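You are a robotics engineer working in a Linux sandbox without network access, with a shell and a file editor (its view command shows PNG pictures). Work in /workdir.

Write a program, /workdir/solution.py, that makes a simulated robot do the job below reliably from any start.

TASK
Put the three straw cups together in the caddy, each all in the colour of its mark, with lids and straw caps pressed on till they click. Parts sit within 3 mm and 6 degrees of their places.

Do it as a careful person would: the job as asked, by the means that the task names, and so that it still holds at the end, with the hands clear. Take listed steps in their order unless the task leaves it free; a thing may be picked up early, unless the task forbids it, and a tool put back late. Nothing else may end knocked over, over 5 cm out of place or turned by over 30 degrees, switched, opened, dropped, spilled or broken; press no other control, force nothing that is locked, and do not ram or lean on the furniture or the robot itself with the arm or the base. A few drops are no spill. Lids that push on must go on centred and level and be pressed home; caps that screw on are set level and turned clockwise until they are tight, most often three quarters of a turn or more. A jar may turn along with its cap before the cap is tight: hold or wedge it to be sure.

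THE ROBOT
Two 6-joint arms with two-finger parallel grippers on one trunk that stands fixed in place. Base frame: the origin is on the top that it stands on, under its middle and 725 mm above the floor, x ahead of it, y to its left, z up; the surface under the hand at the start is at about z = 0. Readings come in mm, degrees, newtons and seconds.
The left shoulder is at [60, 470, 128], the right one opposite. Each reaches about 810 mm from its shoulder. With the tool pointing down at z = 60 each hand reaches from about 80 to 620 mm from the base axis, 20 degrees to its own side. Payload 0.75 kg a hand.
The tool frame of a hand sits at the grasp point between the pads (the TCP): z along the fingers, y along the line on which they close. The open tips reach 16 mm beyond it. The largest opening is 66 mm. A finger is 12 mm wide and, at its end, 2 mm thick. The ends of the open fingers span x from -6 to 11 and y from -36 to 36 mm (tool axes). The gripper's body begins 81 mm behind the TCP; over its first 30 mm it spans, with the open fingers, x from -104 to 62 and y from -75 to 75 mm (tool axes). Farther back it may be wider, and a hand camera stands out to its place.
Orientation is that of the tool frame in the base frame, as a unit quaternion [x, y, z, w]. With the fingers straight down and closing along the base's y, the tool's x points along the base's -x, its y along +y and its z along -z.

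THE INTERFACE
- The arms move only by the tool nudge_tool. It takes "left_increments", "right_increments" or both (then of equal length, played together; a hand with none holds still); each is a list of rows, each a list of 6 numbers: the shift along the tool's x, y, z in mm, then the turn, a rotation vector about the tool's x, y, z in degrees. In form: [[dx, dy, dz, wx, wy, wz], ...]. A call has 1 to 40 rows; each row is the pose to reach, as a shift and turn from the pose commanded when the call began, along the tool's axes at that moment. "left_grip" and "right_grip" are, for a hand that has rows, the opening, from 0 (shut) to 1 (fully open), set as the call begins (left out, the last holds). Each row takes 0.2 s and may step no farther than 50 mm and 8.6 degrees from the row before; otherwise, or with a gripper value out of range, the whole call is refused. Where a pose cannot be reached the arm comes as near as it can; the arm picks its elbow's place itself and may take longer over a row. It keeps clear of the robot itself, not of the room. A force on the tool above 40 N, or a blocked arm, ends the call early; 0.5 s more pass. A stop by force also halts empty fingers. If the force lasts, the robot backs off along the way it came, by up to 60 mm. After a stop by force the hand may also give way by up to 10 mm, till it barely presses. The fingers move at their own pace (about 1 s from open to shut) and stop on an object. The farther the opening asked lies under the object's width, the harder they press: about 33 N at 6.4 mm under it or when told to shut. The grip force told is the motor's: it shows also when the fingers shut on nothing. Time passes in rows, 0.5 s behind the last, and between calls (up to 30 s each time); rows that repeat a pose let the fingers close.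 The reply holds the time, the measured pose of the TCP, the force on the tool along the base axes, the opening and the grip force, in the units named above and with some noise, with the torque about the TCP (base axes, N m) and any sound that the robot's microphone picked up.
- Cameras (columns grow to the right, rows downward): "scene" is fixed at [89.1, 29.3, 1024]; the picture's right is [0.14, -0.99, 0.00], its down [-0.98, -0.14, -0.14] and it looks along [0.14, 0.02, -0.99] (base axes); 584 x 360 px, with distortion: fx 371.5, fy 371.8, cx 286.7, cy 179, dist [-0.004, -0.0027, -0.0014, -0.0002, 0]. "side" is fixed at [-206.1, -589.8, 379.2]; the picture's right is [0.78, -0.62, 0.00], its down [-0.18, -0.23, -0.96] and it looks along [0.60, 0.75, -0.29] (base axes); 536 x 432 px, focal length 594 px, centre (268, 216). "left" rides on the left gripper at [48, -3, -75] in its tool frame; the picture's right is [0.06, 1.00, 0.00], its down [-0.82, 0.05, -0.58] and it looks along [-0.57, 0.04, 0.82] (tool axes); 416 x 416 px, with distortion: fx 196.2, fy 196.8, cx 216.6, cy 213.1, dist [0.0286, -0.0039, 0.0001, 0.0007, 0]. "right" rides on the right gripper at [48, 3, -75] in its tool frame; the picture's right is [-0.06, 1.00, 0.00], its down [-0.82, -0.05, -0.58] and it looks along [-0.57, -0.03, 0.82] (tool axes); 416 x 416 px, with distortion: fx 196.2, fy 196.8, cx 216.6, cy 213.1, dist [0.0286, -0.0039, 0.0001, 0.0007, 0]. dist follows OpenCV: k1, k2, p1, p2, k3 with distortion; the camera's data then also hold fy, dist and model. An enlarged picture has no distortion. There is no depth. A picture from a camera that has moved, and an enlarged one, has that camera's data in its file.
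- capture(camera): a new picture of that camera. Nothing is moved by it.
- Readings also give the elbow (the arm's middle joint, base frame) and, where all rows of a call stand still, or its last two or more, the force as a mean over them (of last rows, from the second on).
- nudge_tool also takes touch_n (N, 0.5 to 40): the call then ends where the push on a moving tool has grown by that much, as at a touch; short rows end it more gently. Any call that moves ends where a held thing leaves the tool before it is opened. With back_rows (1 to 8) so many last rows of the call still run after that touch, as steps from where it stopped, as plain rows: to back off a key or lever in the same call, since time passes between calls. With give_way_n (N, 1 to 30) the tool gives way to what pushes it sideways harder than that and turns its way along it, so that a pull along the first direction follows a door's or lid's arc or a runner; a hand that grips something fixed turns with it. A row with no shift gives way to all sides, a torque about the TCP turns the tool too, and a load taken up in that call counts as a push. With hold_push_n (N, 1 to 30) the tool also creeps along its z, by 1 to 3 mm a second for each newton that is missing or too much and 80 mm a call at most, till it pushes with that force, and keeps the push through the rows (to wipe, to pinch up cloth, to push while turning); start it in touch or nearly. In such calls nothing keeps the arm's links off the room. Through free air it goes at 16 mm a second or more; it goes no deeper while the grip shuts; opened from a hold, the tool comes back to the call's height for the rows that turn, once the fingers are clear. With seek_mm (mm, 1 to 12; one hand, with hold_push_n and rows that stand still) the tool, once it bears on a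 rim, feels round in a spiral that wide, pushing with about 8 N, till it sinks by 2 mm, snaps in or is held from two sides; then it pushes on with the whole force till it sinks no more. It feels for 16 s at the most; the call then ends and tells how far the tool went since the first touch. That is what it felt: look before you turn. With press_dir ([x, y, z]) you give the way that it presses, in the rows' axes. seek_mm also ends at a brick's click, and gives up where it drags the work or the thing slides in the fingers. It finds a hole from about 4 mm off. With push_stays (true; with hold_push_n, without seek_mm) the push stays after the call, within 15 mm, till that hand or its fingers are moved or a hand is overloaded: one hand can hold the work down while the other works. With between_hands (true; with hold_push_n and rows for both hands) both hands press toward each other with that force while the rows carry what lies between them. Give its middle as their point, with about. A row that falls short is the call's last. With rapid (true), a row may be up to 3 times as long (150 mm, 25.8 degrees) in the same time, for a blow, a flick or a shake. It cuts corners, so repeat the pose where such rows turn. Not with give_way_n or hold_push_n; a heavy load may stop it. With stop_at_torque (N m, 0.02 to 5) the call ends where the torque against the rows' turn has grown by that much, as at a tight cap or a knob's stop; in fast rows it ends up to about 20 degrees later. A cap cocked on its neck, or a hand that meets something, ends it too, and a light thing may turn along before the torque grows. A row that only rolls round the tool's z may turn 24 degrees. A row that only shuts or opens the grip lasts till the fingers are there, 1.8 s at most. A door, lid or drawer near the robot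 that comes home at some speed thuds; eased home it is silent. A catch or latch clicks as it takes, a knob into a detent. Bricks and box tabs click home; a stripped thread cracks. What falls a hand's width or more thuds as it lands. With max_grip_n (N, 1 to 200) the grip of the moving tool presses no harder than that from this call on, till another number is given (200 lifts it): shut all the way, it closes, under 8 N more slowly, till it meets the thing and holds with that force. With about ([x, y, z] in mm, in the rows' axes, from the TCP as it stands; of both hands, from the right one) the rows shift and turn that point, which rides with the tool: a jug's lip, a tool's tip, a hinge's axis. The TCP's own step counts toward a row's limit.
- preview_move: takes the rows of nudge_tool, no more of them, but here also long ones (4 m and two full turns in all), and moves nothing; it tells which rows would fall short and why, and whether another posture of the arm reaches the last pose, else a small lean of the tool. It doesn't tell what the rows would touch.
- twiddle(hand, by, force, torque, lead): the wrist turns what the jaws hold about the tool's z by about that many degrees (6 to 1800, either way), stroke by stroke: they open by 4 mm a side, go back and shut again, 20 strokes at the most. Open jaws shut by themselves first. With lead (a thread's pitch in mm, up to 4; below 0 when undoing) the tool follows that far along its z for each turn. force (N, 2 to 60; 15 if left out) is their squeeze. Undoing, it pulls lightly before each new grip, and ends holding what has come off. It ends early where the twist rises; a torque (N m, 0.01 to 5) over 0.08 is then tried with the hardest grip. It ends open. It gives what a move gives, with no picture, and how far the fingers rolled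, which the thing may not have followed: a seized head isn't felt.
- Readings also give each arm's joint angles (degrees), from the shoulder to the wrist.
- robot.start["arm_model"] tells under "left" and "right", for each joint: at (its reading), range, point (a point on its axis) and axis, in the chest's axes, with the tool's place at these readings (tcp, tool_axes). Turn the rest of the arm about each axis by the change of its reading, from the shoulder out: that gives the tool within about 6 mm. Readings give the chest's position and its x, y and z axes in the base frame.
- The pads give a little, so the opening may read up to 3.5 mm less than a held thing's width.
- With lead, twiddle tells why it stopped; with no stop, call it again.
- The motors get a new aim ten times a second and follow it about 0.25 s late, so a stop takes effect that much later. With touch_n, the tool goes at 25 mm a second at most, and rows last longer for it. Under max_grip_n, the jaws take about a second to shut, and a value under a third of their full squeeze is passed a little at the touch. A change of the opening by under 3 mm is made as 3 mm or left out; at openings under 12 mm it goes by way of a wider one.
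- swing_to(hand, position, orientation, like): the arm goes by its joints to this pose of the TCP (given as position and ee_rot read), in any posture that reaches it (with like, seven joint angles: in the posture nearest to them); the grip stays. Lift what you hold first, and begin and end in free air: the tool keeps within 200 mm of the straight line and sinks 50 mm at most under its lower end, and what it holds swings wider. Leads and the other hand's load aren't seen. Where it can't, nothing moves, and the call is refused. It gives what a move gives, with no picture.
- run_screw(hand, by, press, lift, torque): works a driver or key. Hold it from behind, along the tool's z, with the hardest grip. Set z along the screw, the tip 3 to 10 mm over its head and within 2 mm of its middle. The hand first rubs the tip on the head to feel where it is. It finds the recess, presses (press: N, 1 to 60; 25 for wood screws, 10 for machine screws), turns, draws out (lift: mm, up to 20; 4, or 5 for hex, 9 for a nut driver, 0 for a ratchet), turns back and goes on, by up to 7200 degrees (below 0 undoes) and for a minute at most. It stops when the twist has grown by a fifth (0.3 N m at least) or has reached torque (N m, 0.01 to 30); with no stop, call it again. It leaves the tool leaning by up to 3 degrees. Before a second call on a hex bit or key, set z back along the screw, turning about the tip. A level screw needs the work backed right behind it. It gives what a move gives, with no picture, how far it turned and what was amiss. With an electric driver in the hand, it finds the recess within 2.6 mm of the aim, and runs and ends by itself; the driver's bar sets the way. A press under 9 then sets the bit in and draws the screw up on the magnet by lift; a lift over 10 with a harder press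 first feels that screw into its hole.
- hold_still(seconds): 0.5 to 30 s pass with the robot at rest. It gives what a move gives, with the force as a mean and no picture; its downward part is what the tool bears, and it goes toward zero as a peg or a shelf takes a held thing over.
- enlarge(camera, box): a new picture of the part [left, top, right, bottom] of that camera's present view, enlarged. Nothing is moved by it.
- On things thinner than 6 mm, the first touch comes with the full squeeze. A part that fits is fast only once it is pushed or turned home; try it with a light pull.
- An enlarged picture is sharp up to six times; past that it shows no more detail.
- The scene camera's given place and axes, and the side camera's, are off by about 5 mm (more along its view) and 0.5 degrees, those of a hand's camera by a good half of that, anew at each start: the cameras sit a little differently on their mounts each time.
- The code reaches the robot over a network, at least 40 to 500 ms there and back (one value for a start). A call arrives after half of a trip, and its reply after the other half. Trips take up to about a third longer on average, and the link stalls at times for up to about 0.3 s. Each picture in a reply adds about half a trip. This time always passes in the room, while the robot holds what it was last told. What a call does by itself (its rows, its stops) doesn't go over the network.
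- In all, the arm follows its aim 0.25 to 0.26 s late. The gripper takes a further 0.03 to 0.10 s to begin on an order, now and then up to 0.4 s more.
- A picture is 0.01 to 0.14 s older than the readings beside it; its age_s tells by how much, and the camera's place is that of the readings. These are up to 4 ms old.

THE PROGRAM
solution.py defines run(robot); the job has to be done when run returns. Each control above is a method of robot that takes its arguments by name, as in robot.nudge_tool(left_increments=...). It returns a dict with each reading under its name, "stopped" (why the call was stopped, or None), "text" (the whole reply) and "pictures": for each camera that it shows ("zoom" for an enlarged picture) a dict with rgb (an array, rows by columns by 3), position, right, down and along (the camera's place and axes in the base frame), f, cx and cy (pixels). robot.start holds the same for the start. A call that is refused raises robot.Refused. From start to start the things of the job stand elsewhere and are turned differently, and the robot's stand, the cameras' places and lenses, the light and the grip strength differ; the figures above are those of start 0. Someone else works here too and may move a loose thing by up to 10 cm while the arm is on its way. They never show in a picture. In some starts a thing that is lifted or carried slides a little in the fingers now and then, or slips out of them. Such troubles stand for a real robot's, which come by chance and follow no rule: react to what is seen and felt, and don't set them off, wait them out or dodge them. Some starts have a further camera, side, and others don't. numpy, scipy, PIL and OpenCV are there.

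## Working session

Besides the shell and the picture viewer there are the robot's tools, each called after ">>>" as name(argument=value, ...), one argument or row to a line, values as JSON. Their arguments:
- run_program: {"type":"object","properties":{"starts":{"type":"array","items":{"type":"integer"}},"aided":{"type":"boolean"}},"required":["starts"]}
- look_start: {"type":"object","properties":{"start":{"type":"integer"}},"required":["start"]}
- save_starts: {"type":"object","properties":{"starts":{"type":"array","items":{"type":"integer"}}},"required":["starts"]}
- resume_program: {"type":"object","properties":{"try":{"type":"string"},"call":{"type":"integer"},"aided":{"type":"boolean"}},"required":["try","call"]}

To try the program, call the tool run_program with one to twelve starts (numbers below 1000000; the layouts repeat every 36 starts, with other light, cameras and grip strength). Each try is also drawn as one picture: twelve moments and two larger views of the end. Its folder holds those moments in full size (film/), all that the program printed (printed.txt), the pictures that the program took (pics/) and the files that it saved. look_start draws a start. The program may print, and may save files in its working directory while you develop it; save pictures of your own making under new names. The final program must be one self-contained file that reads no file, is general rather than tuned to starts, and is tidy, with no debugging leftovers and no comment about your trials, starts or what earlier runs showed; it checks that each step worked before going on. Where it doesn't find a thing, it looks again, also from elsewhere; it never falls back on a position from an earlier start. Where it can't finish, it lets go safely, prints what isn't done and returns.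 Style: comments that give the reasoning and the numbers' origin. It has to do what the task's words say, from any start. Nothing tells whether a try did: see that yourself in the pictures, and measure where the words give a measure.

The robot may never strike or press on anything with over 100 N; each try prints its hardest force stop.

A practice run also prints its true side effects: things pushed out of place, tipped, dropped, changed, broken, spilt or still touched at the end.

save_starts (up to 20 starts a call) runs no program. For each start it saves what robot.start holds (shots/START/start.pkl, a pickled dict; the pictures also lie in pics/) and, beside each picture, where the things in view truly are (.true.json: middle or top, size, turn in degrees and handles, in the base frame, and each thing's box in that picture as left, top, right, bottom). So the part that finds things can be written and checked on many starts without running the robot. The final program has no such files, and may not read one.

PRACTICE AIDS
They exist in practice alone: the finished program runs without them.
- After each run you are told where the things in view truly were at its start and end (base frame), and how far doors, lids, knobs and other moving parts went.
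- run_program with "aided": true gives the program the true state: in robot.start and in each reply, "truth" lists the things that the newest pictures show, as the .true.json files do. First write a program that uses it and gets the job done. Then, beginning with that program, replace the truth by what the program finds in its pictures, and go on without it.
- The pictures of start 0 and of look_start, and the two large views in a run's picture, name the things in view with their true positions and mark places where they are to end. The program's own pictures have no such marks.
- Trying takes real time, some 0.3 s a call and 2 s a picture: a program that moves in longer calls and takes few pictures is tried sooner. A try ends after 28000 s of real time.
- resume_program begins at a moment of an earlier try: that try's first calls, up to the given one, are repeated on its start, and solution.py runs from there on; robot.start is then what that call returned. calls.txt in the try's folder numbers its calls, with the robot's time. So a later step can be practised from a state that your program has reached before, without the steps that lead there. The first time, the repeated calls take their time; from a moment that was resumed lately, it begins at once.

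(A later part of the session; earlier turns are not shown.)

```bash
cd /workdir && cat src/c_view.py src/d_chain.py
```

```text
# ---------------------------------------------------------------- pictures

def ramp(x, zero, one):
    return np.clip((x - zero) / (one - zero), 0, 1)


class View:
    """One picture with the pose of its camera (x right, y down, z along the view)."""

    def __init__(self, picture, camera, wood=None):
        self.camera = camera
        self.rgb = picture["rgb"].astype(np.float32) / 255
        self.size = np.array(self.rgb.shape[1::-1])
        self.f = np.array([picture["f"], picture.get("fy", picture["f"])])
        # The given centre counts from the picture's edge, array indices from the first pixel's middle.
        self.centre = np.array([picture["cx"], picture["cy"]]) - 0.5
        self.dist = np.array(picture.get("dist", np.zeros(5)), float)
        u, _, vt = np.linalg.svd(np.c_[picture["right"], picture["down"], picture["along"]])
        self.given = pose(picture["position"], u @ vt)
        self.T = self.given
        self.hsv = cv2.cvtColor(cv2.GaussianBlur(self.rgb, (0, 0), 0.8), cv2.COLOR_RGB2HSV)
        self.wood = wood or self.wood_tone()
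        self.maps = {}

    def wood_tone(self):
        """Hue and saturation of the table top: they give this camera's colour cast."""
        h, s, v = self.hsv.reshape(-1, 3).T
        wood = (h > 22) & (h < 44) & (s > 0.3) & (s < 0.6) & (v > 0.35) & (v < 0.97)
        return (np.median(h[wood]), np.median(s[wood])) if wood.mean() > 0.03 else (33.0, 0.42)

    def map(self, name):
        """How much each pixel looks like the named colour, from 0 to 1."""
        if name not in self.maps:
            h, s, v = cv2.split(self.hsv)
            if name == "green":
                m = ramp(h, 62, 88) * ramp(h, 175, 155) * ramp(s, 0.08, 0.2) * ramp(s * v, 0.02, 0.06)
            elif name == "purple":
                m = ramp(h, 238, 254) * ramp(h, 360, 340) * ramp(s, 0.08, 0.2) * ramp(s * v, 0.02, 0.06)
            elif name == "yellow":
                # Against wood, yellow is greener in the light and more saturated in the shade.
                score = (h - self.wood[0]) / 12 + (s - self.wood[1]) / 0.45
                m = (ramp(score, 0.55, 1.15) * ramp(h, 76, 66) * ramp(h, self.wood[0] - 3, self.wood[0] + 2)
                     * np.maximum(ramp(s, 0.25, 0.4), ramp(s, 0.06, 0.14) * ramp(v, 0.82, 0.92))
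                     * ramp(s * v, 0.05, 0.1))
                m *= 1 - cv2.dilate(self.map("green"), np.ones((5, 5)))      # green blurred into wood is yellow
            elif name == "wood":
                m = (ramp(np.abs(h - self.wood[0]), 14, 9) * ramp(s, self.wood[1] - 0.17, self.wood[1] - 0.1)
                     * ramp(v, 0.15, 0.25))
            elif name == "white":
                m = v * (1 - s)
            elif name == "grey":
                m = 1 - v
            else:
                m = -0.5 * np.log(v + 0.04)
            self.maps[name] = m.astype(np.float32)
        return self.maps[name]

    def pixels(self, C):
        """Pixels of points given in the camera's axes."""
        xy = C[..., :2] / np.maximum(C[..., 2:], 1e-3)
        if self.dist.any():
            k1, k2, p1, p2, k3 = self.dist
            x, y = xy[..., 0], xy[..., 1]
            r2 = np.minimum(x * x + y * y, 4.0)
            xy = xy * (1 + r2 * (k1 + r2 * (k2 + r2 * k3)))[..., None] + np.stack(
                [2 * p1 * x * y + p2 * (r2 + 2 * x * x), p1 * (r2 + 2 * y * y) + 2 * p2 * x * y], -1)
        return xy * self.f + self.centre

    def project(self, X):
        return self.pixels(apply(inv(self.T), X))

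    def flat(self, uv):
        """Points at depth 1, in the camera's axes, that show at these pixels."""
        uv = np.asarray(uv, float)
        C = np.concatenate([(uv - self.centre) / self.f, np.ones(uv.shape[:-1] + (1,))], -1)
        for _ in range(5 if self.dist.any() else 0):
            C[..., :2] += (uv - self.pixels(C)) / self.f
        return C

    def rays(self, uv):
        return self.flat(uv) @ self.T[:3, :3].T

    def on_level(self, uv, z):
        rays = self.rays(uv)
        return self.T[:3, 3] + rays * ((z - self.T[2, 3]) / np.minimum(rays[..., 2:], -1e-3))

    def depth(self, X):
        return (np.asarray(X) - self.T[:3, 3]) @ self.T[:3, 2]

    def inside(self, uv, margin=0):
        return np.all((uv >= margin) & (uv <= self.size - 1 - margin), axis=-1)

    def sample(self, image, uv):
        uv = uv.astype(np.float32)
        return cv2.remap(image, uv[..., 0], uv[..., 1], cv2.INTER_LINEAR, borderMode=cv2.BORDER_REPLICATE)

    def find_edges(self, name, uv, normal, reach):
        """Where, along each outward normal, the named colour ends: offsets in pixels and weights."""
        s = np.arange(-np.ceil(reach) - 12, np.ceil(reach) + 12.1, 0.5)
        points, at = uv[:, None] + s[None, :, None] * normal[:, None], s[24:-25] + 0.25

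        def means(image, *spans):
            """Over each span of pixels before and behind every place looked at."""
            total = np.cumsum(self.sample(image, points), axis=1)
            return [(total[:, 24 + 2 * b:len(s) - 25 + 2 * b] - total[:, 24 + 2 * a:len(s) - 25 + 2 * a]) / (2 * (b - a))
                    for a, b in spans]

        deep, inner, outer = means(self.map(name), (-12, 0), (-2, 0), (0, 2))
        fall = inner - outer
        if name in COLOURS:
            # A glossy rim mirrors wood or caddy and loses its colour, but mostly keeps some contrast.
            contrast = np.linalg.norm(np.subtract(*means(self.rgb, (-2, 0), (0, 2))), axis=2)
            fall = np.maximum(fall, 0.5 * contrast / (contrast + 0.04) * ramp(contrast, 0.03, 0.07)
                              * ramp(deep - outer, 0.02, 0.2))
        best = np.argmax(fall * (1 - 0.5 * (at / (reach + 1)) ** 2), axis=1)
        rows = np.arange(len(uv))
        strength = fall[rows, best] * (1 if name in COLOURS else 4)
        # The colour maps are not linear, so the edge is placed half way between the colours beside it.
        near = np.arange(-3, 3.1, 0.5)
        offset = at[best]
        for _ in range(2):
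            rgb = self.sample(self.rgb, uv[:, None] + (offset[:, None] + near)[..., None] * normal[:, None])
            change = rgb[:, 1:3].mean(1) - rgb[:, -3:-1].mean(1)
            slope = np.maximum(np.einsum("nsc,nc->ns", rgb[:, :-1] - rgb[:, 1:], change), 0) ** 2
            offset = offset + slope @ (near[:-1] + 0.25) / (slope.sum(1) + 1e-12)
        found = uv + offset[:, None] * normal
        good = (np.abs(offset - at[best]) < 2.5) & self.inside(found, 3)
        return offset, ramp(strength, 0.15, 0.5) * good


class Edges:
    """Points of a shape, each matched with the plane through the camera on which it was seen.

    reach is how far to look, in pixels; with 0 it tells what a picture would show, without one.
    """

    def __init__(self, view, shape, T, colour, reach, blockers=()):
        self.view = view
        to_part = inv(T) @ view.T
        to_camera = inv(to_part)
        eye = to_part[:3, 3]
        kept, self.expected = [], 0
        for name, outline, (X, tangent, outward) in shape.edges(eye, colour):
            C = apply(to_camera, X)
            uv = view.pixels(C)
            ok = (C[:, 2] > 15) & view.inside(uv, 4)
            if not ok.any():
                continue
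            X, C, uv = X[ok], C[ok], uv[ok]
            t = unit(view.pixels(apply(to_camera, X + 0.05 * tangent[ok])) - uv)
            normal = np.c_[t[:, 1], -t[:, 0]]
            out = view.pixels(apply(to_camera, X + 0.05 * outward[ok])) - uv
            normal *= np.where((normal * out).sum(1) < 0, -1, 1)[:, None]
            ok = np.ones(len(X), bool)
            beside = view.flat(uv + 2 * normal) * C[:, 2:]
            if outline:
                ok &= np.isinf(shape.hit(eye, beside @ to_part[:3, :3].T))
            for other, T_other, other_colour in blockers:
                M = inv(T_other) @ view.T
                for rays in (beside, view.flat(uv - 2 * normal) * C[:, 2:]):
                    ok &= other.hit(M[:3, 3], rays @ M[:3, :3].T) > (1e9 if other_colour == name else 0.995)
            if not ok.any():
                continue
            self.expected += ok.sum()
            X, uv, normal, t = X[ok], uv[ok], normal[ok], t[ok]
            offset, weight = view.find_edges(name, uv, normal, reach) if reach else (0 * ok[ok], 1.0 * ok[ok])
            found = uv + offset[:, None] * normal
            at = view.flat(found)
            plane = np.cross(at, view.flat(found + t))
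            plane /= (plane * view.flat(found + normal)).sum(1)[:, None]     # so that it reads in pixels
            kept.append((X[weight > 0], plane[weight > 0], weight[weight > 0]))
        empty = (np.zeros((0, 3)), np.zeros((0, 3)), np.zeros(0))
        self.X, self.plane, self.weight = (np.concatenate(part) for part in zip(empty, *kept))

    def residuals(self, T_camera, T):
        """Misfits in pixels, their gradients for a shift of the points, and the points."""
        X = apply(T, self.X)
        C = apply(inv(T_camera), X)
        r = (self.plane * C).sum(1) / C[:, 2]
        return r, (self.plane - r[:, None] * UP) / C[:, 2:] @ T_camera[:3, :3].T, X

    def normal_form(self, T_camera, T, scale):
        """Information and pull for a step of the part (see moved), with outliers weighted down."""
        r, gradient, X = self.residuals(T_camera, T)
        J = np.c_[gradient, np.cross(X - T[:3, 3], gradient)]
        w = self.weight / (1 + (r / scale) ** 2) ** 2
        # Neighbouring samples err alike: an outline counts as 25 readings of 0.5 px at most.
        w = w / max(1, len(w) / 25) / max(0.5, scale / 2) ** 2
        return J.T @ (J * w[:, None]), -J.T @ (w * r)

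    def support(self, T_camera, T, tolerance):
        """How many samples lie on an edge."""
        return self.weight[np.abs(self.residuals(T_camera, T)[0]) < tolerance].sum()


def carried_to(T_from, T_to):
    """The matrix that tells a step about one origin as a step about another."""
    A = np.eye(6)
    A[:3, 3:] = np.cross(np.eye(3), T_to[:3, 3] - T_from[:3, 3]).T
    return A


# ---------------------------------------------------------------- kinematics

JOINTS = [0, 1, 3, 4, 5, 6]     # the third of the seven readings is no joint


def wrapped(angle):
    return (angle + np.pi) % (2 * np.pi) - np.pi


class Chain:
    """An arm as its readings tell it: waist, shoulder, elbow and a wrist whose three axes meet."""

    def __init__(self, model, chest):
        self.limits = np.array(model["range"])[JOINTS] * DEG
        self.points = np.array(model["point"])[JOINTS] + chest
        self.axes = unit(np.array(model["axis"])[JOINTS])
        u, _, vt = np.linalg.svd(np.array(model["tool_axes"]).T)
        self.tool = pose(np.array(model["tcp"]) + chest, u @ vt)
        # From here on the model holds at all joints 0, where forearm and tool are in line.
        self.tool, self.points, self.axes = self.frames(-np.array(model["at"])[JOINTS] * DEG)
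        self.hand_length = np.linalg.norm(self.tool[:3, 3] - self.points[4])

    def frames(self, q):
        """The tool's pose, and a point on each joint's axis with its direction."""
        R, p = np.eye(3), np.zeros(3)
        points, axes = np.empty((6, 3)), np.empty((6, 3))
        for j in range(6):
            points[j], axes[j] = R @ self.points[j] + p, R @ self.axes[j]
            R = R @ rot(self.axes[j] * q[j])
            p = points[j] - R @ self.points[j]
        return pose(p, R) @ self.tool, points, axes

    def forward(self, q):
        return self.frames(q)[0]

    def jacobian(self, q):
        T, points, axes = self.frames(q)
        return np.vstack([np.cross(axes, T[:3, 3] - points).T, axes.T])

    def inverse(self, T):
        """Joint angles with the elbow up and the wrist bent forward, or None out of range."""
        def angle(a, b, axis):
            a, b = a - axis * (a @ axis), b - axis * (b @ axis)
            return np.arctan2(np.cross(a, b) @ axis, a @ b)

        shoulder, elbow, wrist, axes = self.points[1], self.points[2], self.points[4], self.axes
        aim = T[:3, 3] - self.hand_length * T[:3, 2] - shoulder
        upper, fore = elbow - shoulder, wrist - elbow
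        cosine = (aim @ aim - upper @ upper - fore @ fore) / 2 / np.linalg.norm(upper) / np.linalg.norm(fore)
        if abs(cosine) > 0.995:
            return None
        q = np.zeros(6)
        q[0] = angle(np.cross(axes[1], UP) * np.sign(axes[1, 1]), aim, axes[0])
        q[2] = np.sign(axes[2, 1]) * np.arccos(cosine) - angle(upper, fore, axes[2])
        R = rot(axes[0] * q[0])
        q[1] = angle(upper + rot(axes[2] * q[2]) @ fore, R.T @ aim, axes[1])
        R = (R @ rot(axes[1] * q[1]) @ rot(axes[2] * q[2])).T @ T[:3, :3] @ self.tool[:3, :3].T
        pointing = R @ self.tool[:3, 2]
        q[4] = np.arccos(np.clip(pointing @ self.tool[:3, 2], -1, 1))
        q[3] = angle(rot(axes[4] * q[4]) @ self.tool[:3, 2], pointing, axes[3])
        q[5] = rotvec((rot(axes[3] * q[3]) @ rot(axes[4] * q[4])).T @ R) @ axes[5]
        return q

    def margin(self, q):
        """Degrees to the nearest end of a joint, or to the straight wrist."""
        return min((q - self.limits[:, 0]).min(), (self.limits[:, 1] - q).min(), q[4] - 10 * DEG) / DEG
```

```bash
cd /workdir && cat src/b_things.py | head -0; cat src/e_arm.py
```

```text
# ---------------------------------------------------------------- arms

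# Measured by sweeping the joints: they yield by SOFT (rad per N m) and stick within +-PLAY of their aim.
SOFT = np.array([0.1, 0.18, 0.055, 0.55, 0.2, 0.5]) * DEG
GIVE = np.array([0.14, 0.17, 0.07, 0.85, 0.45, 1.0]) * DEG      # the same under a push on the fingers
PLAY = np.array([0.13, 0.60, 0.36, 0.15, 0.21, 0.13]) * DEG
PLAY_PER_LOAD = np.array([0, 0.05, 0, 0, 0, 0]) * DEG
LEARNED_MOST = np.array([0.25, 0.7, 0.5, 0.25, 0.3, 0.2]) * DEG
# What the readings may be off by: joint zeros, the seat of the arm, the seat of its camera.
ARM_DOUBT = np.r_[np.array([2, 1.5, 1.5, 4, 2, 2]) * DEG, [2.5] * 3, [0.6 * DEG] * 3, [3.5] * 3, [0.4 * DEG] * 3]
FULL_OPENING = 66.0


class Trouble(Exception):
    """A step did not work; the message says what was seen or felt."""


class Arm:
    """Moves one hand to true poses, allowing for calibration, sag and sticking joints."""

    def __init__(self, station, side):
        self.station, self.side = station, side
        start = station.robot.start
        self.chain = Chain(start["arm_model"][side], np.round(start["chest position"]))
        self.shoulder = self.chain.points[1]
        self.errors = np.zeros(18)
        self.aim, self.anchored = None, False       # the joints' last command, and whether it is sure
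        self.way = np.zeros(6)                      # how each joint last turned
        self.learned = np.zeros((2, 6))             # corrections to both ends of the play
        self.held, self.in_hand = None, None
        self.attempts = 0                           # at fitting the held part as it is gripped now
        self.read(start)

    def read(self, reply):
        """Joint angles come rounded to 0.1 degrees; the tool's place refines them."""
        q = np.array(reply[self.side + "_joint angles"])[JOINTS] * DEG
        T = pose(reply[self.side + "_position"], Rotation.from_quat(reply[self.side + "_ee_rot"]).as_matrix())
        noise = np.array([0.05] * 3 + [0.05 * DEG] * 3)
        A = np.vstack([np.eye(6) / (0.035 * DEG), self.chain.jacobian(q) / noise[:, None]])
        self.q = q + np.linalg.lstsq(A, np.r_[np.zeros(6), gap(self.chain.forward(q), T) / noise], rcond=None)[0]
        self.width = reply[self.side + "_gripper_width"]
        self.force = np.array(reply.get(self.side + "_mean force", reply[self.side + "_wrist_force"]))

    def seat(self):
        turn = rot(self.errors[9:12])
        return pose(self.errors[6:9] + self.shoulder - turn @ self.shoulder, turn)

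    def pose_at(self, q):
        return self.seat() @ self.chain.forward(q + self.errors[:6])

    @property
    def pose(self):
        return self.pose_at(self.q)

    def solve(self, T, margin=2):
        q = self.chain.inverse(inv(self.seat()) @ T)
        if q is None or self.chain.margin(q - self.errors[:6]) < margin:
            return None
        return q - self.errors[:6]

    def camera(self, view):
        """True pose of this hand's camera in a view, and how it changes with each of the errors."""
        T, points, axes = self.chain.frames(view.q + self.errors[:6])
        T = (self.seat() @ T @ inv(self.chain.forward(view.q)) @ view.given
             @ pose(self.errors[12:15], rot(self.errors[15:])))
        A = np.zeros((6, 18))
        A[:3, :6], A[3:, :6] = np.cross(axes, T[:3, 3] - points).T, axes.T
        A[:, 6:12] = carried_to(pose(self.shoulder), T)
        A[:3, 12:15] = A[3:, 15:] = T[:3, :3]
        return T, A

    def bodies(self, q=None, width=None):
        """Fingers, palm, forearm and upper arm, each with its pose."""
        T, points, _ = self.chain.frames((self.q if q is None else q) + self.errors[:6])
        T, points = self.seat() @ T, apply(self.seat(), points)
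        half = (self.width if width is None else width) / 2
        return ([(FINGERS[s], T @ pose([0, s * half, 0])) for s in (1, -1)] + [(PALM, T)]
                + [(LINK, along(points[a], points[b] - points[a])) for a, b in ((2, 4), (1, 2))])

    def sag_and_play(self, q):
        T, points, axes = self.chain.frames(q)
        load = np.zeros(6)
        for kg, at, last in ((0.8, (points[1] + points[2]) / 2, 2), (0.75, 0.4 * points[2] + 0.6 * points[4], 3),
                             (0.9, points[4] + 80 * T[:3, 2], 5)):
            load[:last] += (axes * np.cross(at - points, UP)).sum(1)[:last] * kg * 9.81e-3
        return SOFT * load, PLAY + PLAY_PER_LOAD * np.abs(load)

    def band(self, q):
        """The least and the most by which an aim can lead its joint without moving it."""
        sag, play = self.sag_and_play(q)
        return np.array([sag - play, sag + play]) + self.learned

    def anchor(self):
        """Rows count from the last command, which no reading tells; swing_to sets one outright."""
        self.aim, self.anchored = self.q + self.sag_and_play(self.q)[0], True
        T = self.chain.forward(self.aim)
        try:
            self.station.call("swing_to", hand=self.side, position=T[:3, 3].tolist(),
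                              orientation=Rotation.from_matrix(T[:3, :3]).as_quat().tolist(),
                              like=np.insert(self.aim / DEG, 2, 0).tolist())
        except self.station.robot.Refused:
            self.anchored = False

    def rows_between(self, a, b, speed=49.0):
        """How many rows the way between two postures takes at so many mm a row."""
        step = gap(self.chain.forward(a), self.chain.forward(b))
        return max(np.linalg.norm(step[:3]) / speed, np.linalg.norm(step[3:]) / (8.3 * DEG),
                   np.abs(b - a).max() / (16 * DEG))

    def send(self, aims, **options):
        """Plays joint aims as rows, with more between those that are too far apart for one."""
        spaced = []
        for a, b in zip([self.aim] + aims, aims):
            n = int(self.rows_between(a, b)) + 1
            spaced += [a + (b - a) * (k + 1) / n for k in range(n)]
        for first in range(0, len(spaced), 40):
            part, back = spaced[first:first + 40], inv(self.chain.forward(self.aim))
            steps = [back @ self.chain.forward(aim) for aim in part]
            rows = [np.r_[D[:3, 3], rotvec(D[:3, :3]) / DEG].tolist() for D in steps]
            reply = self.station.call("nudge_tool", **{self.side + "_increments": rows}, **options)
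            self.aim = part[-1]
            if reply["stopped"]:
                self.aim, self.anchored = self.q, False     # a stop sets the command to where the hand is
                break
        return reply["stopped"]

    def follow(self, path, speed=42.0, rest=2, **options):
        """Goes through joint places at speed mm a row, each aim leading its joint by the play.

        The motors' aims tremble by about 0.1 degrees, which would ratchet a joint on while its aim
        rests at an end of the play, so the aims return to the middle. Returns the last leading ones.
        """
        places = np.array([self.q] + list(path))
        rows = np.cumsum([0] + [1e-6 + 1.1 * self.rows_between(a, b, 1.1 * speed) for a, b in zip(places, places[1:])])
        at = np.linspace(0, rows[-1], int(rows[-1]) + 2)
        if len(at) > 3:     # eases out
            at = np.r_[at[:-1], at[-1] - 0.3 * at[1], at[-1]]
        places = np.array([np.interp(at, rows, column) for column in places.T]).T
        aims, way = [], np.zeros(6)
        for here, q in zip(places, places[1:]):
            low, high = self.band(q)
            way = np.where(np.abs(q - here) > 0.01 * DEG, np.sign(q - here), way)
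            lead = (high + low) / 2 + way * (high - low) / 2
            aims += [q + lead] if aims or len(at) < 3 else [here + lead, q + lead]
        self.way = np.where(way != 0, way, self.way)
        stopped = self.send(aims + aims[-1:] * rest + [q + (high + low) / 2] * bool(rest), **options)
        if stopped:
            raise Trouble(f"the {self.side} arm was stopped: {stopped}")
        return aims[-1]

    def straight(self, start, goal, spacing):
        """Joint places along a straight line between two poses, or None if it leaves the reach."""
        step = gap(start, goal)
        n = int(max(np.linalg.norm(step[:3]) / spacing, np.linalg.norm(step[3:]) / (5 * DEG))) + 1
        path = [self.solve(moved(start, step * (k + 1) / n), 0.5) for k in range(n)]
        if any(q is None for q in path) or np.abs(np.diff(path + path[-1:], axis=0)).max() > 40 * DEG:
            return None
        return path

    def glide(self, goal, spacing=12.0, **options):
        path = self.straight(self.pose, goal, spacing)
        if path is None:
            raise Trouble(f"the {self.side} arm cannot reach along a line")
        return self.follow(path, **options)

    def miss(self, goal, point):
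        """How far a point of the tool, and the tool's axes, are from where goal has them."""
        return gap(self.pose @ pose(point), goal @ pose(point))

    def correct(self, goal, point=(0, 0, 0), speed=6.0):
        """One short step to goal; what a joint falls short by goes into the ends of its play.
        Shoulder and elbow have much play, so a slight lean is preferred to turning them back."""
        J = carried_to(self.pose, self.pose @ pose(point)) @ self.chain.jacobian(self.q)
        weights = 1 / np.array([0.3] * 3 + [0.5 * DEG] * 3)
        miss = self.miss(goal, point) * weights
        best = None
        for still in ((), (1,), (2,), (1, 2)):
            used = np.array([j not in still for j in range(6)])
            A = J * weights[:, None] * used
            step = np.linalg.solve(A.T @ A + np.eye(6) / (3 * DEG) ** 2, A.T @ miss)
            cost = np.sum((A @ step - miss) ** 2) + (step * self.way < 0) @ [0, 8.0, 3.0, 0, 0, 0]
            if best is None or cost < best[0]:
                best = cost, step
        step, start = best[1] * (np.abs(best[1]) > 0.04 * DEG), self.q
        self.follow([start + step], speed)
        gain = np.where((self.q - start) * np.sign(step) > 0.08 * DEG, 0.5, 0.9)
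        self.learned += np.array([step < 0, step > 0]) * gain * (start + step - self.q)
        self.learned = np.clip(self.learned, -LEARNED_MOST, LEARNED_MOST)
        DBG('        step', step / DEG, (self.q - start - step) / DEG)

    def settle(self, goal, within, point=(0, 0, 0), height=1.0, tries=5):
        """Corrects till the point is within so many mm sideways and in height."""
        for attempt in range(tries + 1):
            miss = self.miss(goal, point)
            DBG('      settle', miss[:3], miss[3:] / DEG)
            if np.hypot(*miss[:2]) < within and abs(miss[2]) < height and np.linalg.norm(miss[3:]) < 1.5 * DEG:
                return True
            if attempt < tries:
                self.correct(goal, point)
        return False

    def push(self, q, point, newtons):
        """Aims beyond q by as much as each joint gives under a force straight down on the point.
        Aiming lower along a line instead would push sideways by half as much again."""
        T = self.chain.forward(q)
        torque = (carried_to(T, T @ pose(point)) @ self.chain.jacobian(q))[2] * -newtons / 1000
        sag, play = self.sag_and_play(q)
        aim = q + sag + GIVE * torque + play * np.tanh(torque / 0.3)
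        return self.send([self.aim + (aim - self.aim) * min(k / 3, 1) for k in range(1, 5)])

    def grip(self, width, force=200):
        self.send([self.aim], **{self.side + "_grip": float(np.clip(width / FULL_OPENING, 0, 1))}, max_grip_n=force)
```

```bash
cd /workdir && cat src/f_world.py
```

```text
# ---------------------------------------------------------------- what stands where

def information(shift, turn, R=np.eye(3)):
    """Inverse covariance of a step from spreads in mm and degrees along the axes R."""
    A = np.kron(np.eye(2), R)
    return A @ np.diag(1 / np.r_[shift, np.array(turn) * DEG] ** 2) @ A.T


# What is left of a camera's error in one picture once all is calibrated.
VIEW_NOISE = {"scene": information([0.1] * 3, [0.01] * 3), "left": information([0.4] * 3, [0.1] * 3)}
VIEW_NOISE["right"] = VIEW_NOISE["left"]
# The other cameras may be a little off against the working hand's, which sets the frame.
OTHER_VIEW = {"scene": information([1.2] * 3, [0.03] * 3), "left": information([1.5] * 3, [0.3] * 3)}
OTHER_VIEW["right"] = OTHER_VIEW["left"]
YAWS = np.arange(0, 360, 45) * DEG
SCENE_DOUBT = np.r_[[7.0] * 3, [0.6 * DEG] * 3]


class Thing:
    """A shape at a pose. Its place is believed near `expected`, as firmly as `belief` says."""

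    def __init__(self, kind, colour, shape, T):
        self.kind, self.colour, self.shape = kind, colour, shape
        self.name = f"{colour} {kind}" if colour else kind
        self.done = self.clicked = self.handled = False
        self.upturned = kind != "straw" and T[2, 2] < -0.5
        self.style = "upturned " * bool(self.upturned) + kind       # how it is gripped
        self.rest_at(T)

    def expect(self, T, belief):
        self.T, self.expected, self.belief = T, T, belief

    def rest_at(self, T, rise=0.1, lean=0.05):
        """On a support mainly place and heading are open; a straw leans a little in its hole."""
        lean = max(lean, 1.5) if self.kind == "straw" and T[2, 2] > 0.9 else lean
        turn = lean if self.kind in SHAPES and T[2, 2] > 0.9 else 25
        self.expect(T, information([15, 15, rise], [lean, lean, turn]))
        if self.in_holder:
            self.expected = moved(T, np.r_[0, 0, STRAW_IN_HOLDER - T[2, 3], turn_between(T[:3, 2], UP)])

    def turned(self, yaw):
        """Its pose if it were turned on the table about its middle."""
        return pose(self.middle, rot(UP * yaw)) @ pose(-self.middle) @ self.T

    @property
    def middle(self):
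        return apply(self.T, self.shape.middle)

    @property
    def corners(self):
        return apply(self.T, self.shape.corners)

    @property
    def in_holder(self):
        return self.kind == "straw" and self.T[2, 2] > 0.95 and abs(self.T[2, 3] - STRAW_IN_HOLDER) < 2.5


def resting(shape, spot, tilt, yaw):
    """Pose of a round part that touches the table under its middle at spot, its top tilted toward yaw."""
    T = along((0, 0, 0), UP * np.cos(tilt) + heading(yaw) * np.sin(tilt))
    return shifted(T, (spot - apply(T, shape.middle)) * [1, 1, 0] - UP * apply(T, shape.corners)[:, 2].min())


class Station:
    """The robot, its cameras and the things found so far."""

    def __init__(self, robot):
        self.robot = robot
        self.arms = {side: Arm(self, side) for side in SIDES}
        self.scene_error = np.zeros(6)
        self.things, self.lost, self.holes = {}, {}, {}
        self.fixtures = [(MAST, pose())] + [(PLINTH, pose(a.shoulder * [1, 1, 0])) for a in self.arms.values()]
        self.floor = 0.0        # the hands stay above this
        self.clicks = 0
        self.lenses = {name: View(robot.start["pictures"][name], name) for name in ("scene",) + SIDES}
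        self.mounts = {side: inv(arm.chain.forward(arm.q)) @ self.lenses[side].given
                       for side, arm in self.arms.items()}

    def call(self, name, **arguments):
        reply = getattr(self.robot, name)(**arguments)
        if "left_position" in reply:
            for arm in self.arms.values():
                arm.read(reply)
        self.clicks += any(text.startswith("heard") and ("snap" in text or "click" in text)
                           for text in reply["text"].splitlines())
        return reply

    def other(self, arm):
        return self.arms["left" if arm.side == "right" else "right"]

    # ---- pictures

    def camera(self, view):
        """Calibrated pose of a view's camera, and its change with all 42 calibration values."""
        A = np.zeros((6, 42))
        if view.camera == "scene":
            A[:, :6] = np.eye(6)
            return moved(view.given, self.scene_error), A
        first = 6 + 18 * SIDES.index(view.camera)
        T, A[:, first:first + 18] = self.arms[view.camera].camera(view)
        return T, A

    def lens(self, camera, q=None):
        """The camera's whole view as it would be now, or at q, without taking a picture."""
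        view = self.lenses[camera]
        if camera != "scene":
            view.q = self.arms[camera].q if q is None else q
            view.given = self.arms[camera].chain.forward(view.q) @ self.mounts[camera]
        view.T = self.camera(view)[0]
        view.arms = {side: (arm.q if side != camera else view.q, arm.width) for side, arm in self.arms.items()}
        return view

    def look(self, camera, points=None, border=12.0):
        """A new picture: the whole view, or enlarged to the points and border mm around them."""
        lens = self.lens(camera)
        if points is None:
            picture = self.call("capture", camera=camera)["pictures"][camera]
        else:
            depth = np.maximum(lens.depth(points), 30)
            uv, pad = lens.project(points), (border * lens.f[0] / depth)[:, None]
            low, high = np.maximum((uv - pad).min(0), 0), np.minimum((uv + pad).max(0), lens.size)
            half = np.minimum(lens.size * max(((high - low) / lens.size).max(), 1 / 6), lens.size) / 2
            middle = np.clip((low + high) / 2, half, lens.size - half)
            corners = [int(round(v)) for v in np.r_[middle - half, middle + half]]
            picture = self.call("enlarge", camera=camera, box=corners)["pictures"]["zoom"]
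        view = View(picture, camera, None if points is None else lens.wood)
        if points is None:
            lens.wood = view.wood
        view.q = self.arms[camera].q if camera != "scene" else None
        view.noise = VIEW_NOISE[camera]
        self.reset([view])
        view.arms = {side: (arm.q, arm.width) for side, arm in self.arms.items()}
        return view

    def in_the_way(self, view, without=None):
        """Shape, pose and colour of all that is known to show in a view."""
        found = [(t.shape, t.T, t.colour) for t in self.things.values() if t.name != without]
        found += [(shape, T, None) for shape, T in self.fixtures]
        for side, (q, width) in view.arms.items():
            bodies = self.arms[side].bodies(q, width - 1.5)
            found += [(shape, T, None) for shape, T in (bodies[:2] if side == view.camera else bodies)]
        return found

    def blockers(self, view, thing):
        """What may hide part of a thing in a view."""
        found = self.in_the_way(view, thing.name)
        if thing.in_holder and "holder" not in self.things:
            found.append((HOLDER, pose(thing.T[:3, 3] * [1, 1, 0]), None))

        def cone(shape, T):
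            ray = apply(T, shape.middle) - view.T[:3, 3]
            return unit(ray), np.arcsin(shape.radius / np.linalg.norm(ray)) if shape.radius < np.linalg.norm(ray) else np.pi

        ray, angle = cone(thing.shape, thing.T)
        cones = [cone(shape, T) for shape, T, _ in found]
        return [b for b, (r, a) in zip(found, cones) if np.arccos(np.clip(r @ ray, -1, 1)) < a + angle]

    def edges(self, view, thing, mm):
        """A thing's edges in a view, looked for within mm of where they should be; None out of view."""
        depth = view.depth(thing.middle)
        if depth < 20 or not view.inside(view.project(thing.middle), -thing.shape.radius * view.f[0] / depth):
            return None
        reach = float(np.clip(mm * view.f[0] / depth, 2, 70)) if mm else 0
        edges = Edges(view, thing.shape, thing.T, thing.colour, reach, self.blockers(view, thing))
        edges.reach, edges.thing, edges.tolerance = reach, thing, 0.8 + 0.35 * view.f[0] / depth
        return edges

    def filled(self, thing, views):
        """The share of a part's body that shows its colour, or None where it is hidden."""
        values = []
        for view in views:
            X = apply(thing.T, thing.shape.core)
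            seen = view.inside(view.project(X), 2) & (view.depth(X) > 20)
            for shape, T, _ in self.blockers(view, thing) if seen.any() else ():
                eye = apply(inv(T), view.T[:3, 3])
                seen &= shape.hit(eye, apply(inv(T), X) - eye, 1.5) > 0.995
            values += list(view.sample(view.map(thing.colour), view.project(X)[None])[0, seen] > 0.5)
        return np.mean(values) if len(values) > 3 else None

    def shows(self, thing, views):
        """After a fit: is it there? A good outline is enough, as a glossy face can mirror its colour away."""
        filled = None if thing.kind == "caddy" else self.filled(thing, views)
        return thing.match > 0.55 or (thing.match > 0.35 and (filled is None or filled > 0.4))

    # ---- fitting

    def fit(self, things, views, reaches=(4, 2, 1), calibrate=False, noise=None):
        """Least squares over the things' poses, each picture's own error and, if asked, the calibration.

        Returns for each thing how many samples of its outline lie on an edge, and how many should.
        """
        n = 42 + 6 * (len(things) + len(views))
        slots = {id(x): slice(42 + 6 * k, 48 + 6 * k) for k, x in enumerate(list(things) + list(views))}
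        doubt = np.r_[SCENE_DOUBT, ARM_DOUBT, ARM_DOUBT]
        for mm in reaches:
            sightings = [e for e in (self.edges(v, t, mm) for v in views for t in things) if e]
            for _ in range(3):
                H, pull = np.zeros((n, n)), np.zeros(n)
                H[:42, :42] = np.diag(1 / doubt ** 2)
                pull[:42] = -calibrate * np.r_[self.scene_error, self.arms["left"].errors, self.arms["right"].errors] / doubt ** 2
                for thing in things:
                    s = slots[id(thing)]
                    H[s, s], pull[s] = thing.belief, thing.belief @ gap(thing.T, thing.expected)
                chains = {}
                for view in views:
                    s = slots[id(view)]
                    H[s, s] = view.noise if noise is None else noise
                    pull[s] = -H[s, s] @ view.offset
                    chains[id(view)] = np.zeros((6, n))
                    chains[id(view)][:, s] = np.eye(6)
                    if calibrate:
                        chains[id(view)][:, :42] = self.camera(view)[1]
                for e in sightings:
                    h, g = e.normal_form(e.view.T, e.thing.T, max(e.reach / 2, 1.0))
                    A = -carried_to(e.view.T, e.thing.T) @ chains[id(e.view)]
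                    A[:, slots[id(e.thing)]] += np.eye(6)
                    H += A.T @ h @ A
                    pull += A.T @ g
                step = np.linalg.solve(H, pull)
                self.scene_error += step[:6]
                for k, side in enumerate(SIDES):
                    self.arms[side].errors += step[6 + 18 * k:24 + 18 * k]
                for thing in things:
                    thing.T = moved(thing.T, step[slots[id(thing)]])
                for view in views:
                    view.offset = view.offset + step[slots[id(view)]]
                    view.T = moved(self.camera(view)[0], view.offset)
        covariance = np.linalg.inv(H)
        counts = np.zeros((len(things), 2))
        for e in sightings:
            counts[things.index(e.thing)] += e.support(e.view.T, e.thing.T, e.tolerance), e.expected
        for thing, (seen, expected) in zip(things, counts):
            thing.seen, thing.match = seen, seen / (expected + 4)
            thing.covariance = covariance[slots[id(thing)], slots[id(thing)]]
        self.covariance = covariance[:42, :42]

    def reset(self, views):
        """Takes back what a fit has put down to the pictures' own errors."""
        for view in views:
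            view.offset, view.T = np.zeros(6), self.camera(view)[0]

    def fit_alone(self, thing, views, reaches):
        """Fits one thing with the cameras taken as they are."""
        for mm in reaches:
            sightings = [e for e in (self.edges(v, thing, mm) for v in views) if e]
            for _ in range(3):
                H, pull = thing.belief.copy(), thing.belief @ gap(thing.T, thing.expected)
                for e in sightings:
                    h, g = e.normal_form(e.view.T, thing.T, max(e.reach / 2, 1.0))
                    H, pull = H + h, pull + g
                thing.T = moved(thing.T, np.linalg.solve(H, pull))
        thing.seen = sum(e.support(e.view.T, thing.T, e.tolerance) for e in sightings)
        thing.match = thing.seen / (sum(e.expected for e in sightings) + 8)
        return thing

    # ---- finding

    @staticmethod
    def blobs(view, colour):
        """The pixels of each patch of a colour."""
        mask = (view.map(colour) > 0.5).astype(np.uint8)
        count, labels, stats, _ = cv2.connectedComponentsWithStats(mask)
        for k in range(1, count):
            x, y, w, h, area = stats[k]
            if area >= 10:
                rows, columns = np.nonzero(labels[y:y + h, x:x + w] == k)
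                yield np.c_[columns + x, rows + y].astype(float)

    def find_caddy(self, view):
        """Three marks of different colours in a row at the wells' pitch, on a white block."""
        marks = []
        for colour in COLOURS:
            spots = [(view.on_level(b.mean(0), CADDY_TOP), len(b)) for b in self.blobs(view, colour)]
            marks.append([p for p, area in spots if on_table(p)
                          and 200 < area * (view.depth(p) / view.f[0]) ** 2 < 2500])
        best = None
        for order in ((0, 1, 2), (1, 0, 2), (0, 2, 1)):
            for a, b, c in itertools.product(*(marks[k] for k in order)):
                if abs(np.linalg.norm(c - a) - 2 * WELL_PITCH) > 25 or np.linalg.norm(a + c - 2 * b) > 25:
                    continue
                for way in (1, -1):
                    R = rot(UP * np.arctan2(*(way * (c - a))[1::-1]))
                    caddy = Thing("caddy", None, Caddy([COLOURS[k] for k in order[::way]]),
                                  pose((a + b + c) / 3 - R @ [0, MARK_Y, CADDY_TOP], R))
                    caddy.expect(caddy.T, information([15, 15, 12], [1, 1, 10]))
                    self.fit_alone(caddy, [view], (10, 6, 3))
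                    if caddy.match > 0.5 and (best is None or caddy.match > best.match):
                        best = caddy
        return best

    def guesses(self, view, kind, colour):
        """Poses in which a part, as parts are laid out, would explain one of the patches of its colour."""
        if kind == "straw":
            # The holder's wood may be as yellow as a straw, so its free holes are tried as well.
            feet = [t.T[:3, 3] for t in self.things.values() if t.in_holder]
            for a, b in itertools.permutations(feet, 2):
                yield pose(a + unit(b - a) * HOLDER_PITCH * (1 if np.linalg.norm(b - a) > 75 else -1))
        least, most = {"beaker": (1000, 9000), "lid": (700, 5000), "cap": (90, 800), "straw": (50, 2200)}[kind]
        for blob in self.blobs(view, colour):
            p = view.on_level(blob.mean(0), {"beaker": 44, "lid": 10, "cap": 8.5, "straw": 90}[kind])
            if not on_table(p) or not least < len(blob) * (view.depth(p) / view.f[0]) ** 2 < most:
                continue
            if kind == "straw":
                # Of an upright thing, the top shows farthest from the point below the camera.
                tops = view.on_level(blob, STRAW_IN_HOLDER + STRAW.length - 6)
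                far = np.linalg.norm((tops - view.T[:3, 3])[:, :2], axis=1)
                yield pose(np.r_[tops[far > far.max() - 11].mean(0)[:2], STRAW_IN_HOLDER])
            elif kind == "cap":
                yield from (resting(CAP, p, LYING[kind], yaw) for yaw in YAWS)
            else:
                yield pose(p * [1, 1, 0])

    def find(self, kind, colour, views):
        """The best account of a part in these views, or None. Pictures on the leaflets fail
        because their outlines do not fit the part from more than one side."""
        tried, best = [], None
        for view in views:
            for T in self.guesses(view, kind, colour):
                if any(np.linalg.norm(T[:3, 3] - t[:3, 3]) < 5 and T[:3, 2] @ t[:3, 2] > 0.97 for t in tried):
                    continue
                part = Thing(kind, colour, SHAPES[kind], T)
                if self.overlaps(part) or (self.filled(part, [view]) or 0) < 0.25:
                    continue
                self.fit_alone(part, [view], (6, 3, 1.5))
                if part.match < 0.4 or (self.filled(part, [view]) or 0) < 0.6 or self.overlaps(part):
                    continue
                tried += [T, part.T]
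                self.fit_alone(part, views, (2.5, 1.2))
                if part.match > 0.45 and (best is None or part.match > best.match):
                    best = part
        return best

    def turn_round(self, cap, views):
        """From afar a lying cap's two ends look alike: takes it end for end if that fits better."""
        ways = [self.fit_alone(Thing("cap", cap.colour, CAP, cap.turned(yaw)), views, (3, 1.5, 1)) for yaw in (0, np.pi)]
        DBG('    ends', cap.name, ways[0].match, ways[1].match)
        if abs(cap.T[2, 2]) < 0.3 and ways[1].match > ways[0].match:
            cap.rest_at(ways[1].T)
            return True
        return False

    def overlaps(self, part):
        others = [(t.shape, t.T) for t in self.things.values() if t.name != part.name]
        others += [f for f in self.fixtures if f[0] is LEAFLET]
        return any(shape.distance(apply(inv(T), part.middle)) < 0 for shape, T in others)

    def in_sight(self, view, X, margin=0):
        """For each point: is it in the picture with nothing known in front of it?"""
        seen = view.inside(view.project(X)) & (view.depth(X) > 50)
        for shape, T, _ in self.in_the_way(view):
            eye = apply(inv(T), view.T[:3, 3])
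            seen &= shape.hit(eye, apply(inv(T), X) - eye, margin) > 0.999
        return seen

    def find_leaflets(self, views):
        """Leaning sheets: paper all over their face, and bare wood before and beside their foot."""
        masks = []
        for view in views:
            grid = np.stack(np.meshgrid(*(np.arange(0, n, 4) + 1.5 for n in view.size)), -1)
            free = self.in_sight(view, view.on_level(grid.reshape(-1, 2), 0)).reshape(grid.shape[:2])
            free = cv2.resize(cv2.erode(free.astype(np.uint8), np.ones((3, 3))), tuple(view.size)).astype(np.float32)
            masks.append((cv2.blur(1 - view.map("wood"), (3, 3)) * free, free))

        def scores(places, band):
            across, low = np.linspace(band - 210, 210 - band, 13), np.linspace(0.02, 0.25, 5)
            face = [[134 * u, y, 265 * u] for u in (band / 300, band / 150, 0.3, 0.55) for y in across]
            front = [[-band, y, 0] for y in across]
            beside = [[134 * u, s * (210 + band), 265 * u] for u in low for s in (-1, 1)]
            c, s, means = np.cos(places[:, 2:]), np.sin(places[:, 2:]), []
            for X in map(np.array, (face, front, beside)):
                X = np.stack([places[:, :1] + c * X[:, 0] - s * X[:, 1], places[:, 1:2] + s * X[:, 0] + c * X[:, 1],
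                              0 * c + X[:, 2]], -1)
                total, count = np.zeros(X.shape[:2]), np.zeros(X.shape[:2])
                for view, (paper, free) in zip(views, masks):
                    uv = view.project(X)
                    shown = view.inside(uv) & (view.depth(X) > 50)
                    total, count = total + view.sample(paper, uv) * shown, count + view.sample(free, uv) * shown
                # What cannot be seen counts as neither.
                means.append(((total + 0.05) / (count + 0.1)).mean(1))
            return means[0] - (means[1] + means[2]) / 2

        grid = box(np.arange(420, 620, 14), np.arange(-750, 400, 20), np.array([-8, 0, 8]) * DEG)
        values, found = scores(grid, 18), []
        while values.max() > 0.3 and len(found) < 2:
            fine = grid[np.argmax(values)] + box(range(-15, 16, 3), range(-24, 25, 4), np.arange(-6, 7, 1.5) * DEG)
            x, y, yaw = fine[np.argmax(scores(fine, 5))]
            found.append((LEAFLET, pose([x, y, 0], rot(UP * yaw))))
            values[np.abs(grid[:, 1] - y) < 400] = 0
        return found

    def map_table(self, views):
        """Notes where bare wood was seen. Large dark patches elsewhere, such as a slate with food
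        on it, are returned as low boxes."""
        cells = box(np.arange(0, 600, 5), np.arange(-600, 600, 5), [0]).reshape(120, 240, 3)
        wood, dark = np.zeros((2, 120, 240))
        for view in views:
            uv = view.project(cells)
            seen = self.in_sight(view, cells.reshape(-1, 3), 8).reshape(wood.shape)
            seen &= unit(view.T[:3, 3] - cells)[..., 2] > 0.45
            grey = (view.hsv[..., 1] < 0.28) & (view.hsv[..., 2] < 0.6)
            wood += seen * view.sample(view.map("wood"), uv)
            dark += seen * view.sample(grey.astype(np.float32), uv)
        self.unknown = cKDTree(cells[wood <= dark][:, :2])
        patches = cv2.morphologyEx(((dark > 0.5) & (wood < 0.5)).astype(np.uint8), cv2.MORPH_OPEN, np.ones((2, 2)))
        patches = cv2.morphologyEx(patches, cv2.MORPH_CLOSE, np.ones((9, 9)))       # across the food
        count, labels, stats, _ = cv2.connectedComponentsWithStats(patches)
        found = []
        for k in range(1, count):
            if stats[k, 4] * 25 > 4000:
                corners = cv2.boxPoints(cv2.minAreaRect(cells[labels == k][:, :2].astype(np.float32)))
                found.append((Solid([[(x, y, z) for x, y in corners for z in (0, CLUTTER)]]), pose()))
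        return found

    def align(self, view, things, span):
        """First guess for an uncalibrated hand: the turn about the fingertips, within span degrees,
        that lays the known things on their colours."""
        marks = {colour: [] for colour in COLOURS + ("white",)}
        for t in things:
            if t.kind == "caddy":
                for x, colour in zip((-WELL_PITCH, 0, WELL_PITCH), t.shape.marks):
                    marks[colour].append(apply(t.T, ring(7, CADDY_TOP, 12, (x, MARK_Y))))
                marks["white"].append(apply(t.T, box((-118, -41, 41, 118), (-42, -20, 5, 25, 42), (CADDY_TOP,))))
            elif t.kind == "lid":
                marks[t.colour].append(apply(t.T, ring(21, 12, 8)))
            elif t.kind == "beaker":
                marks[t.colour].append(apply(t.T, np.vstack([ring(18, 20, 4), ring(20, 75, 4)])))
        turns = box(*[np.linspace(-span, span, 11) * DEG] * 3)
        R, tip = Rotation.from_rotvec(turns).as_matrix(), self.arms[view.camera].pose_at(view.q)[:3, 3]
        score = -np.sum(turns ** 2, axis=1) / (span * DEG) ** 2
        for colour, points in marks.items():
            uv = view.project(np.einsum("ni,kij->knj", np.vstack(points) - tip, R) + tip)
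            score += (view.sample(cv2.GaussianBlur(view.map(colour), (0, 0), 2), uv) * view.inside(uv)).sum(1)
        best = R[np.argmax(score)]
        turned = pose(tip - best @ tip, best) @ view.T
        view.offset, view.T = gap(self.camera(view)[0], turned), turned


def on_table(p):
    """Within the arms' common reach on the table."""
    return -20 < p[0] < 680 and abs(p[1]) < 580
```

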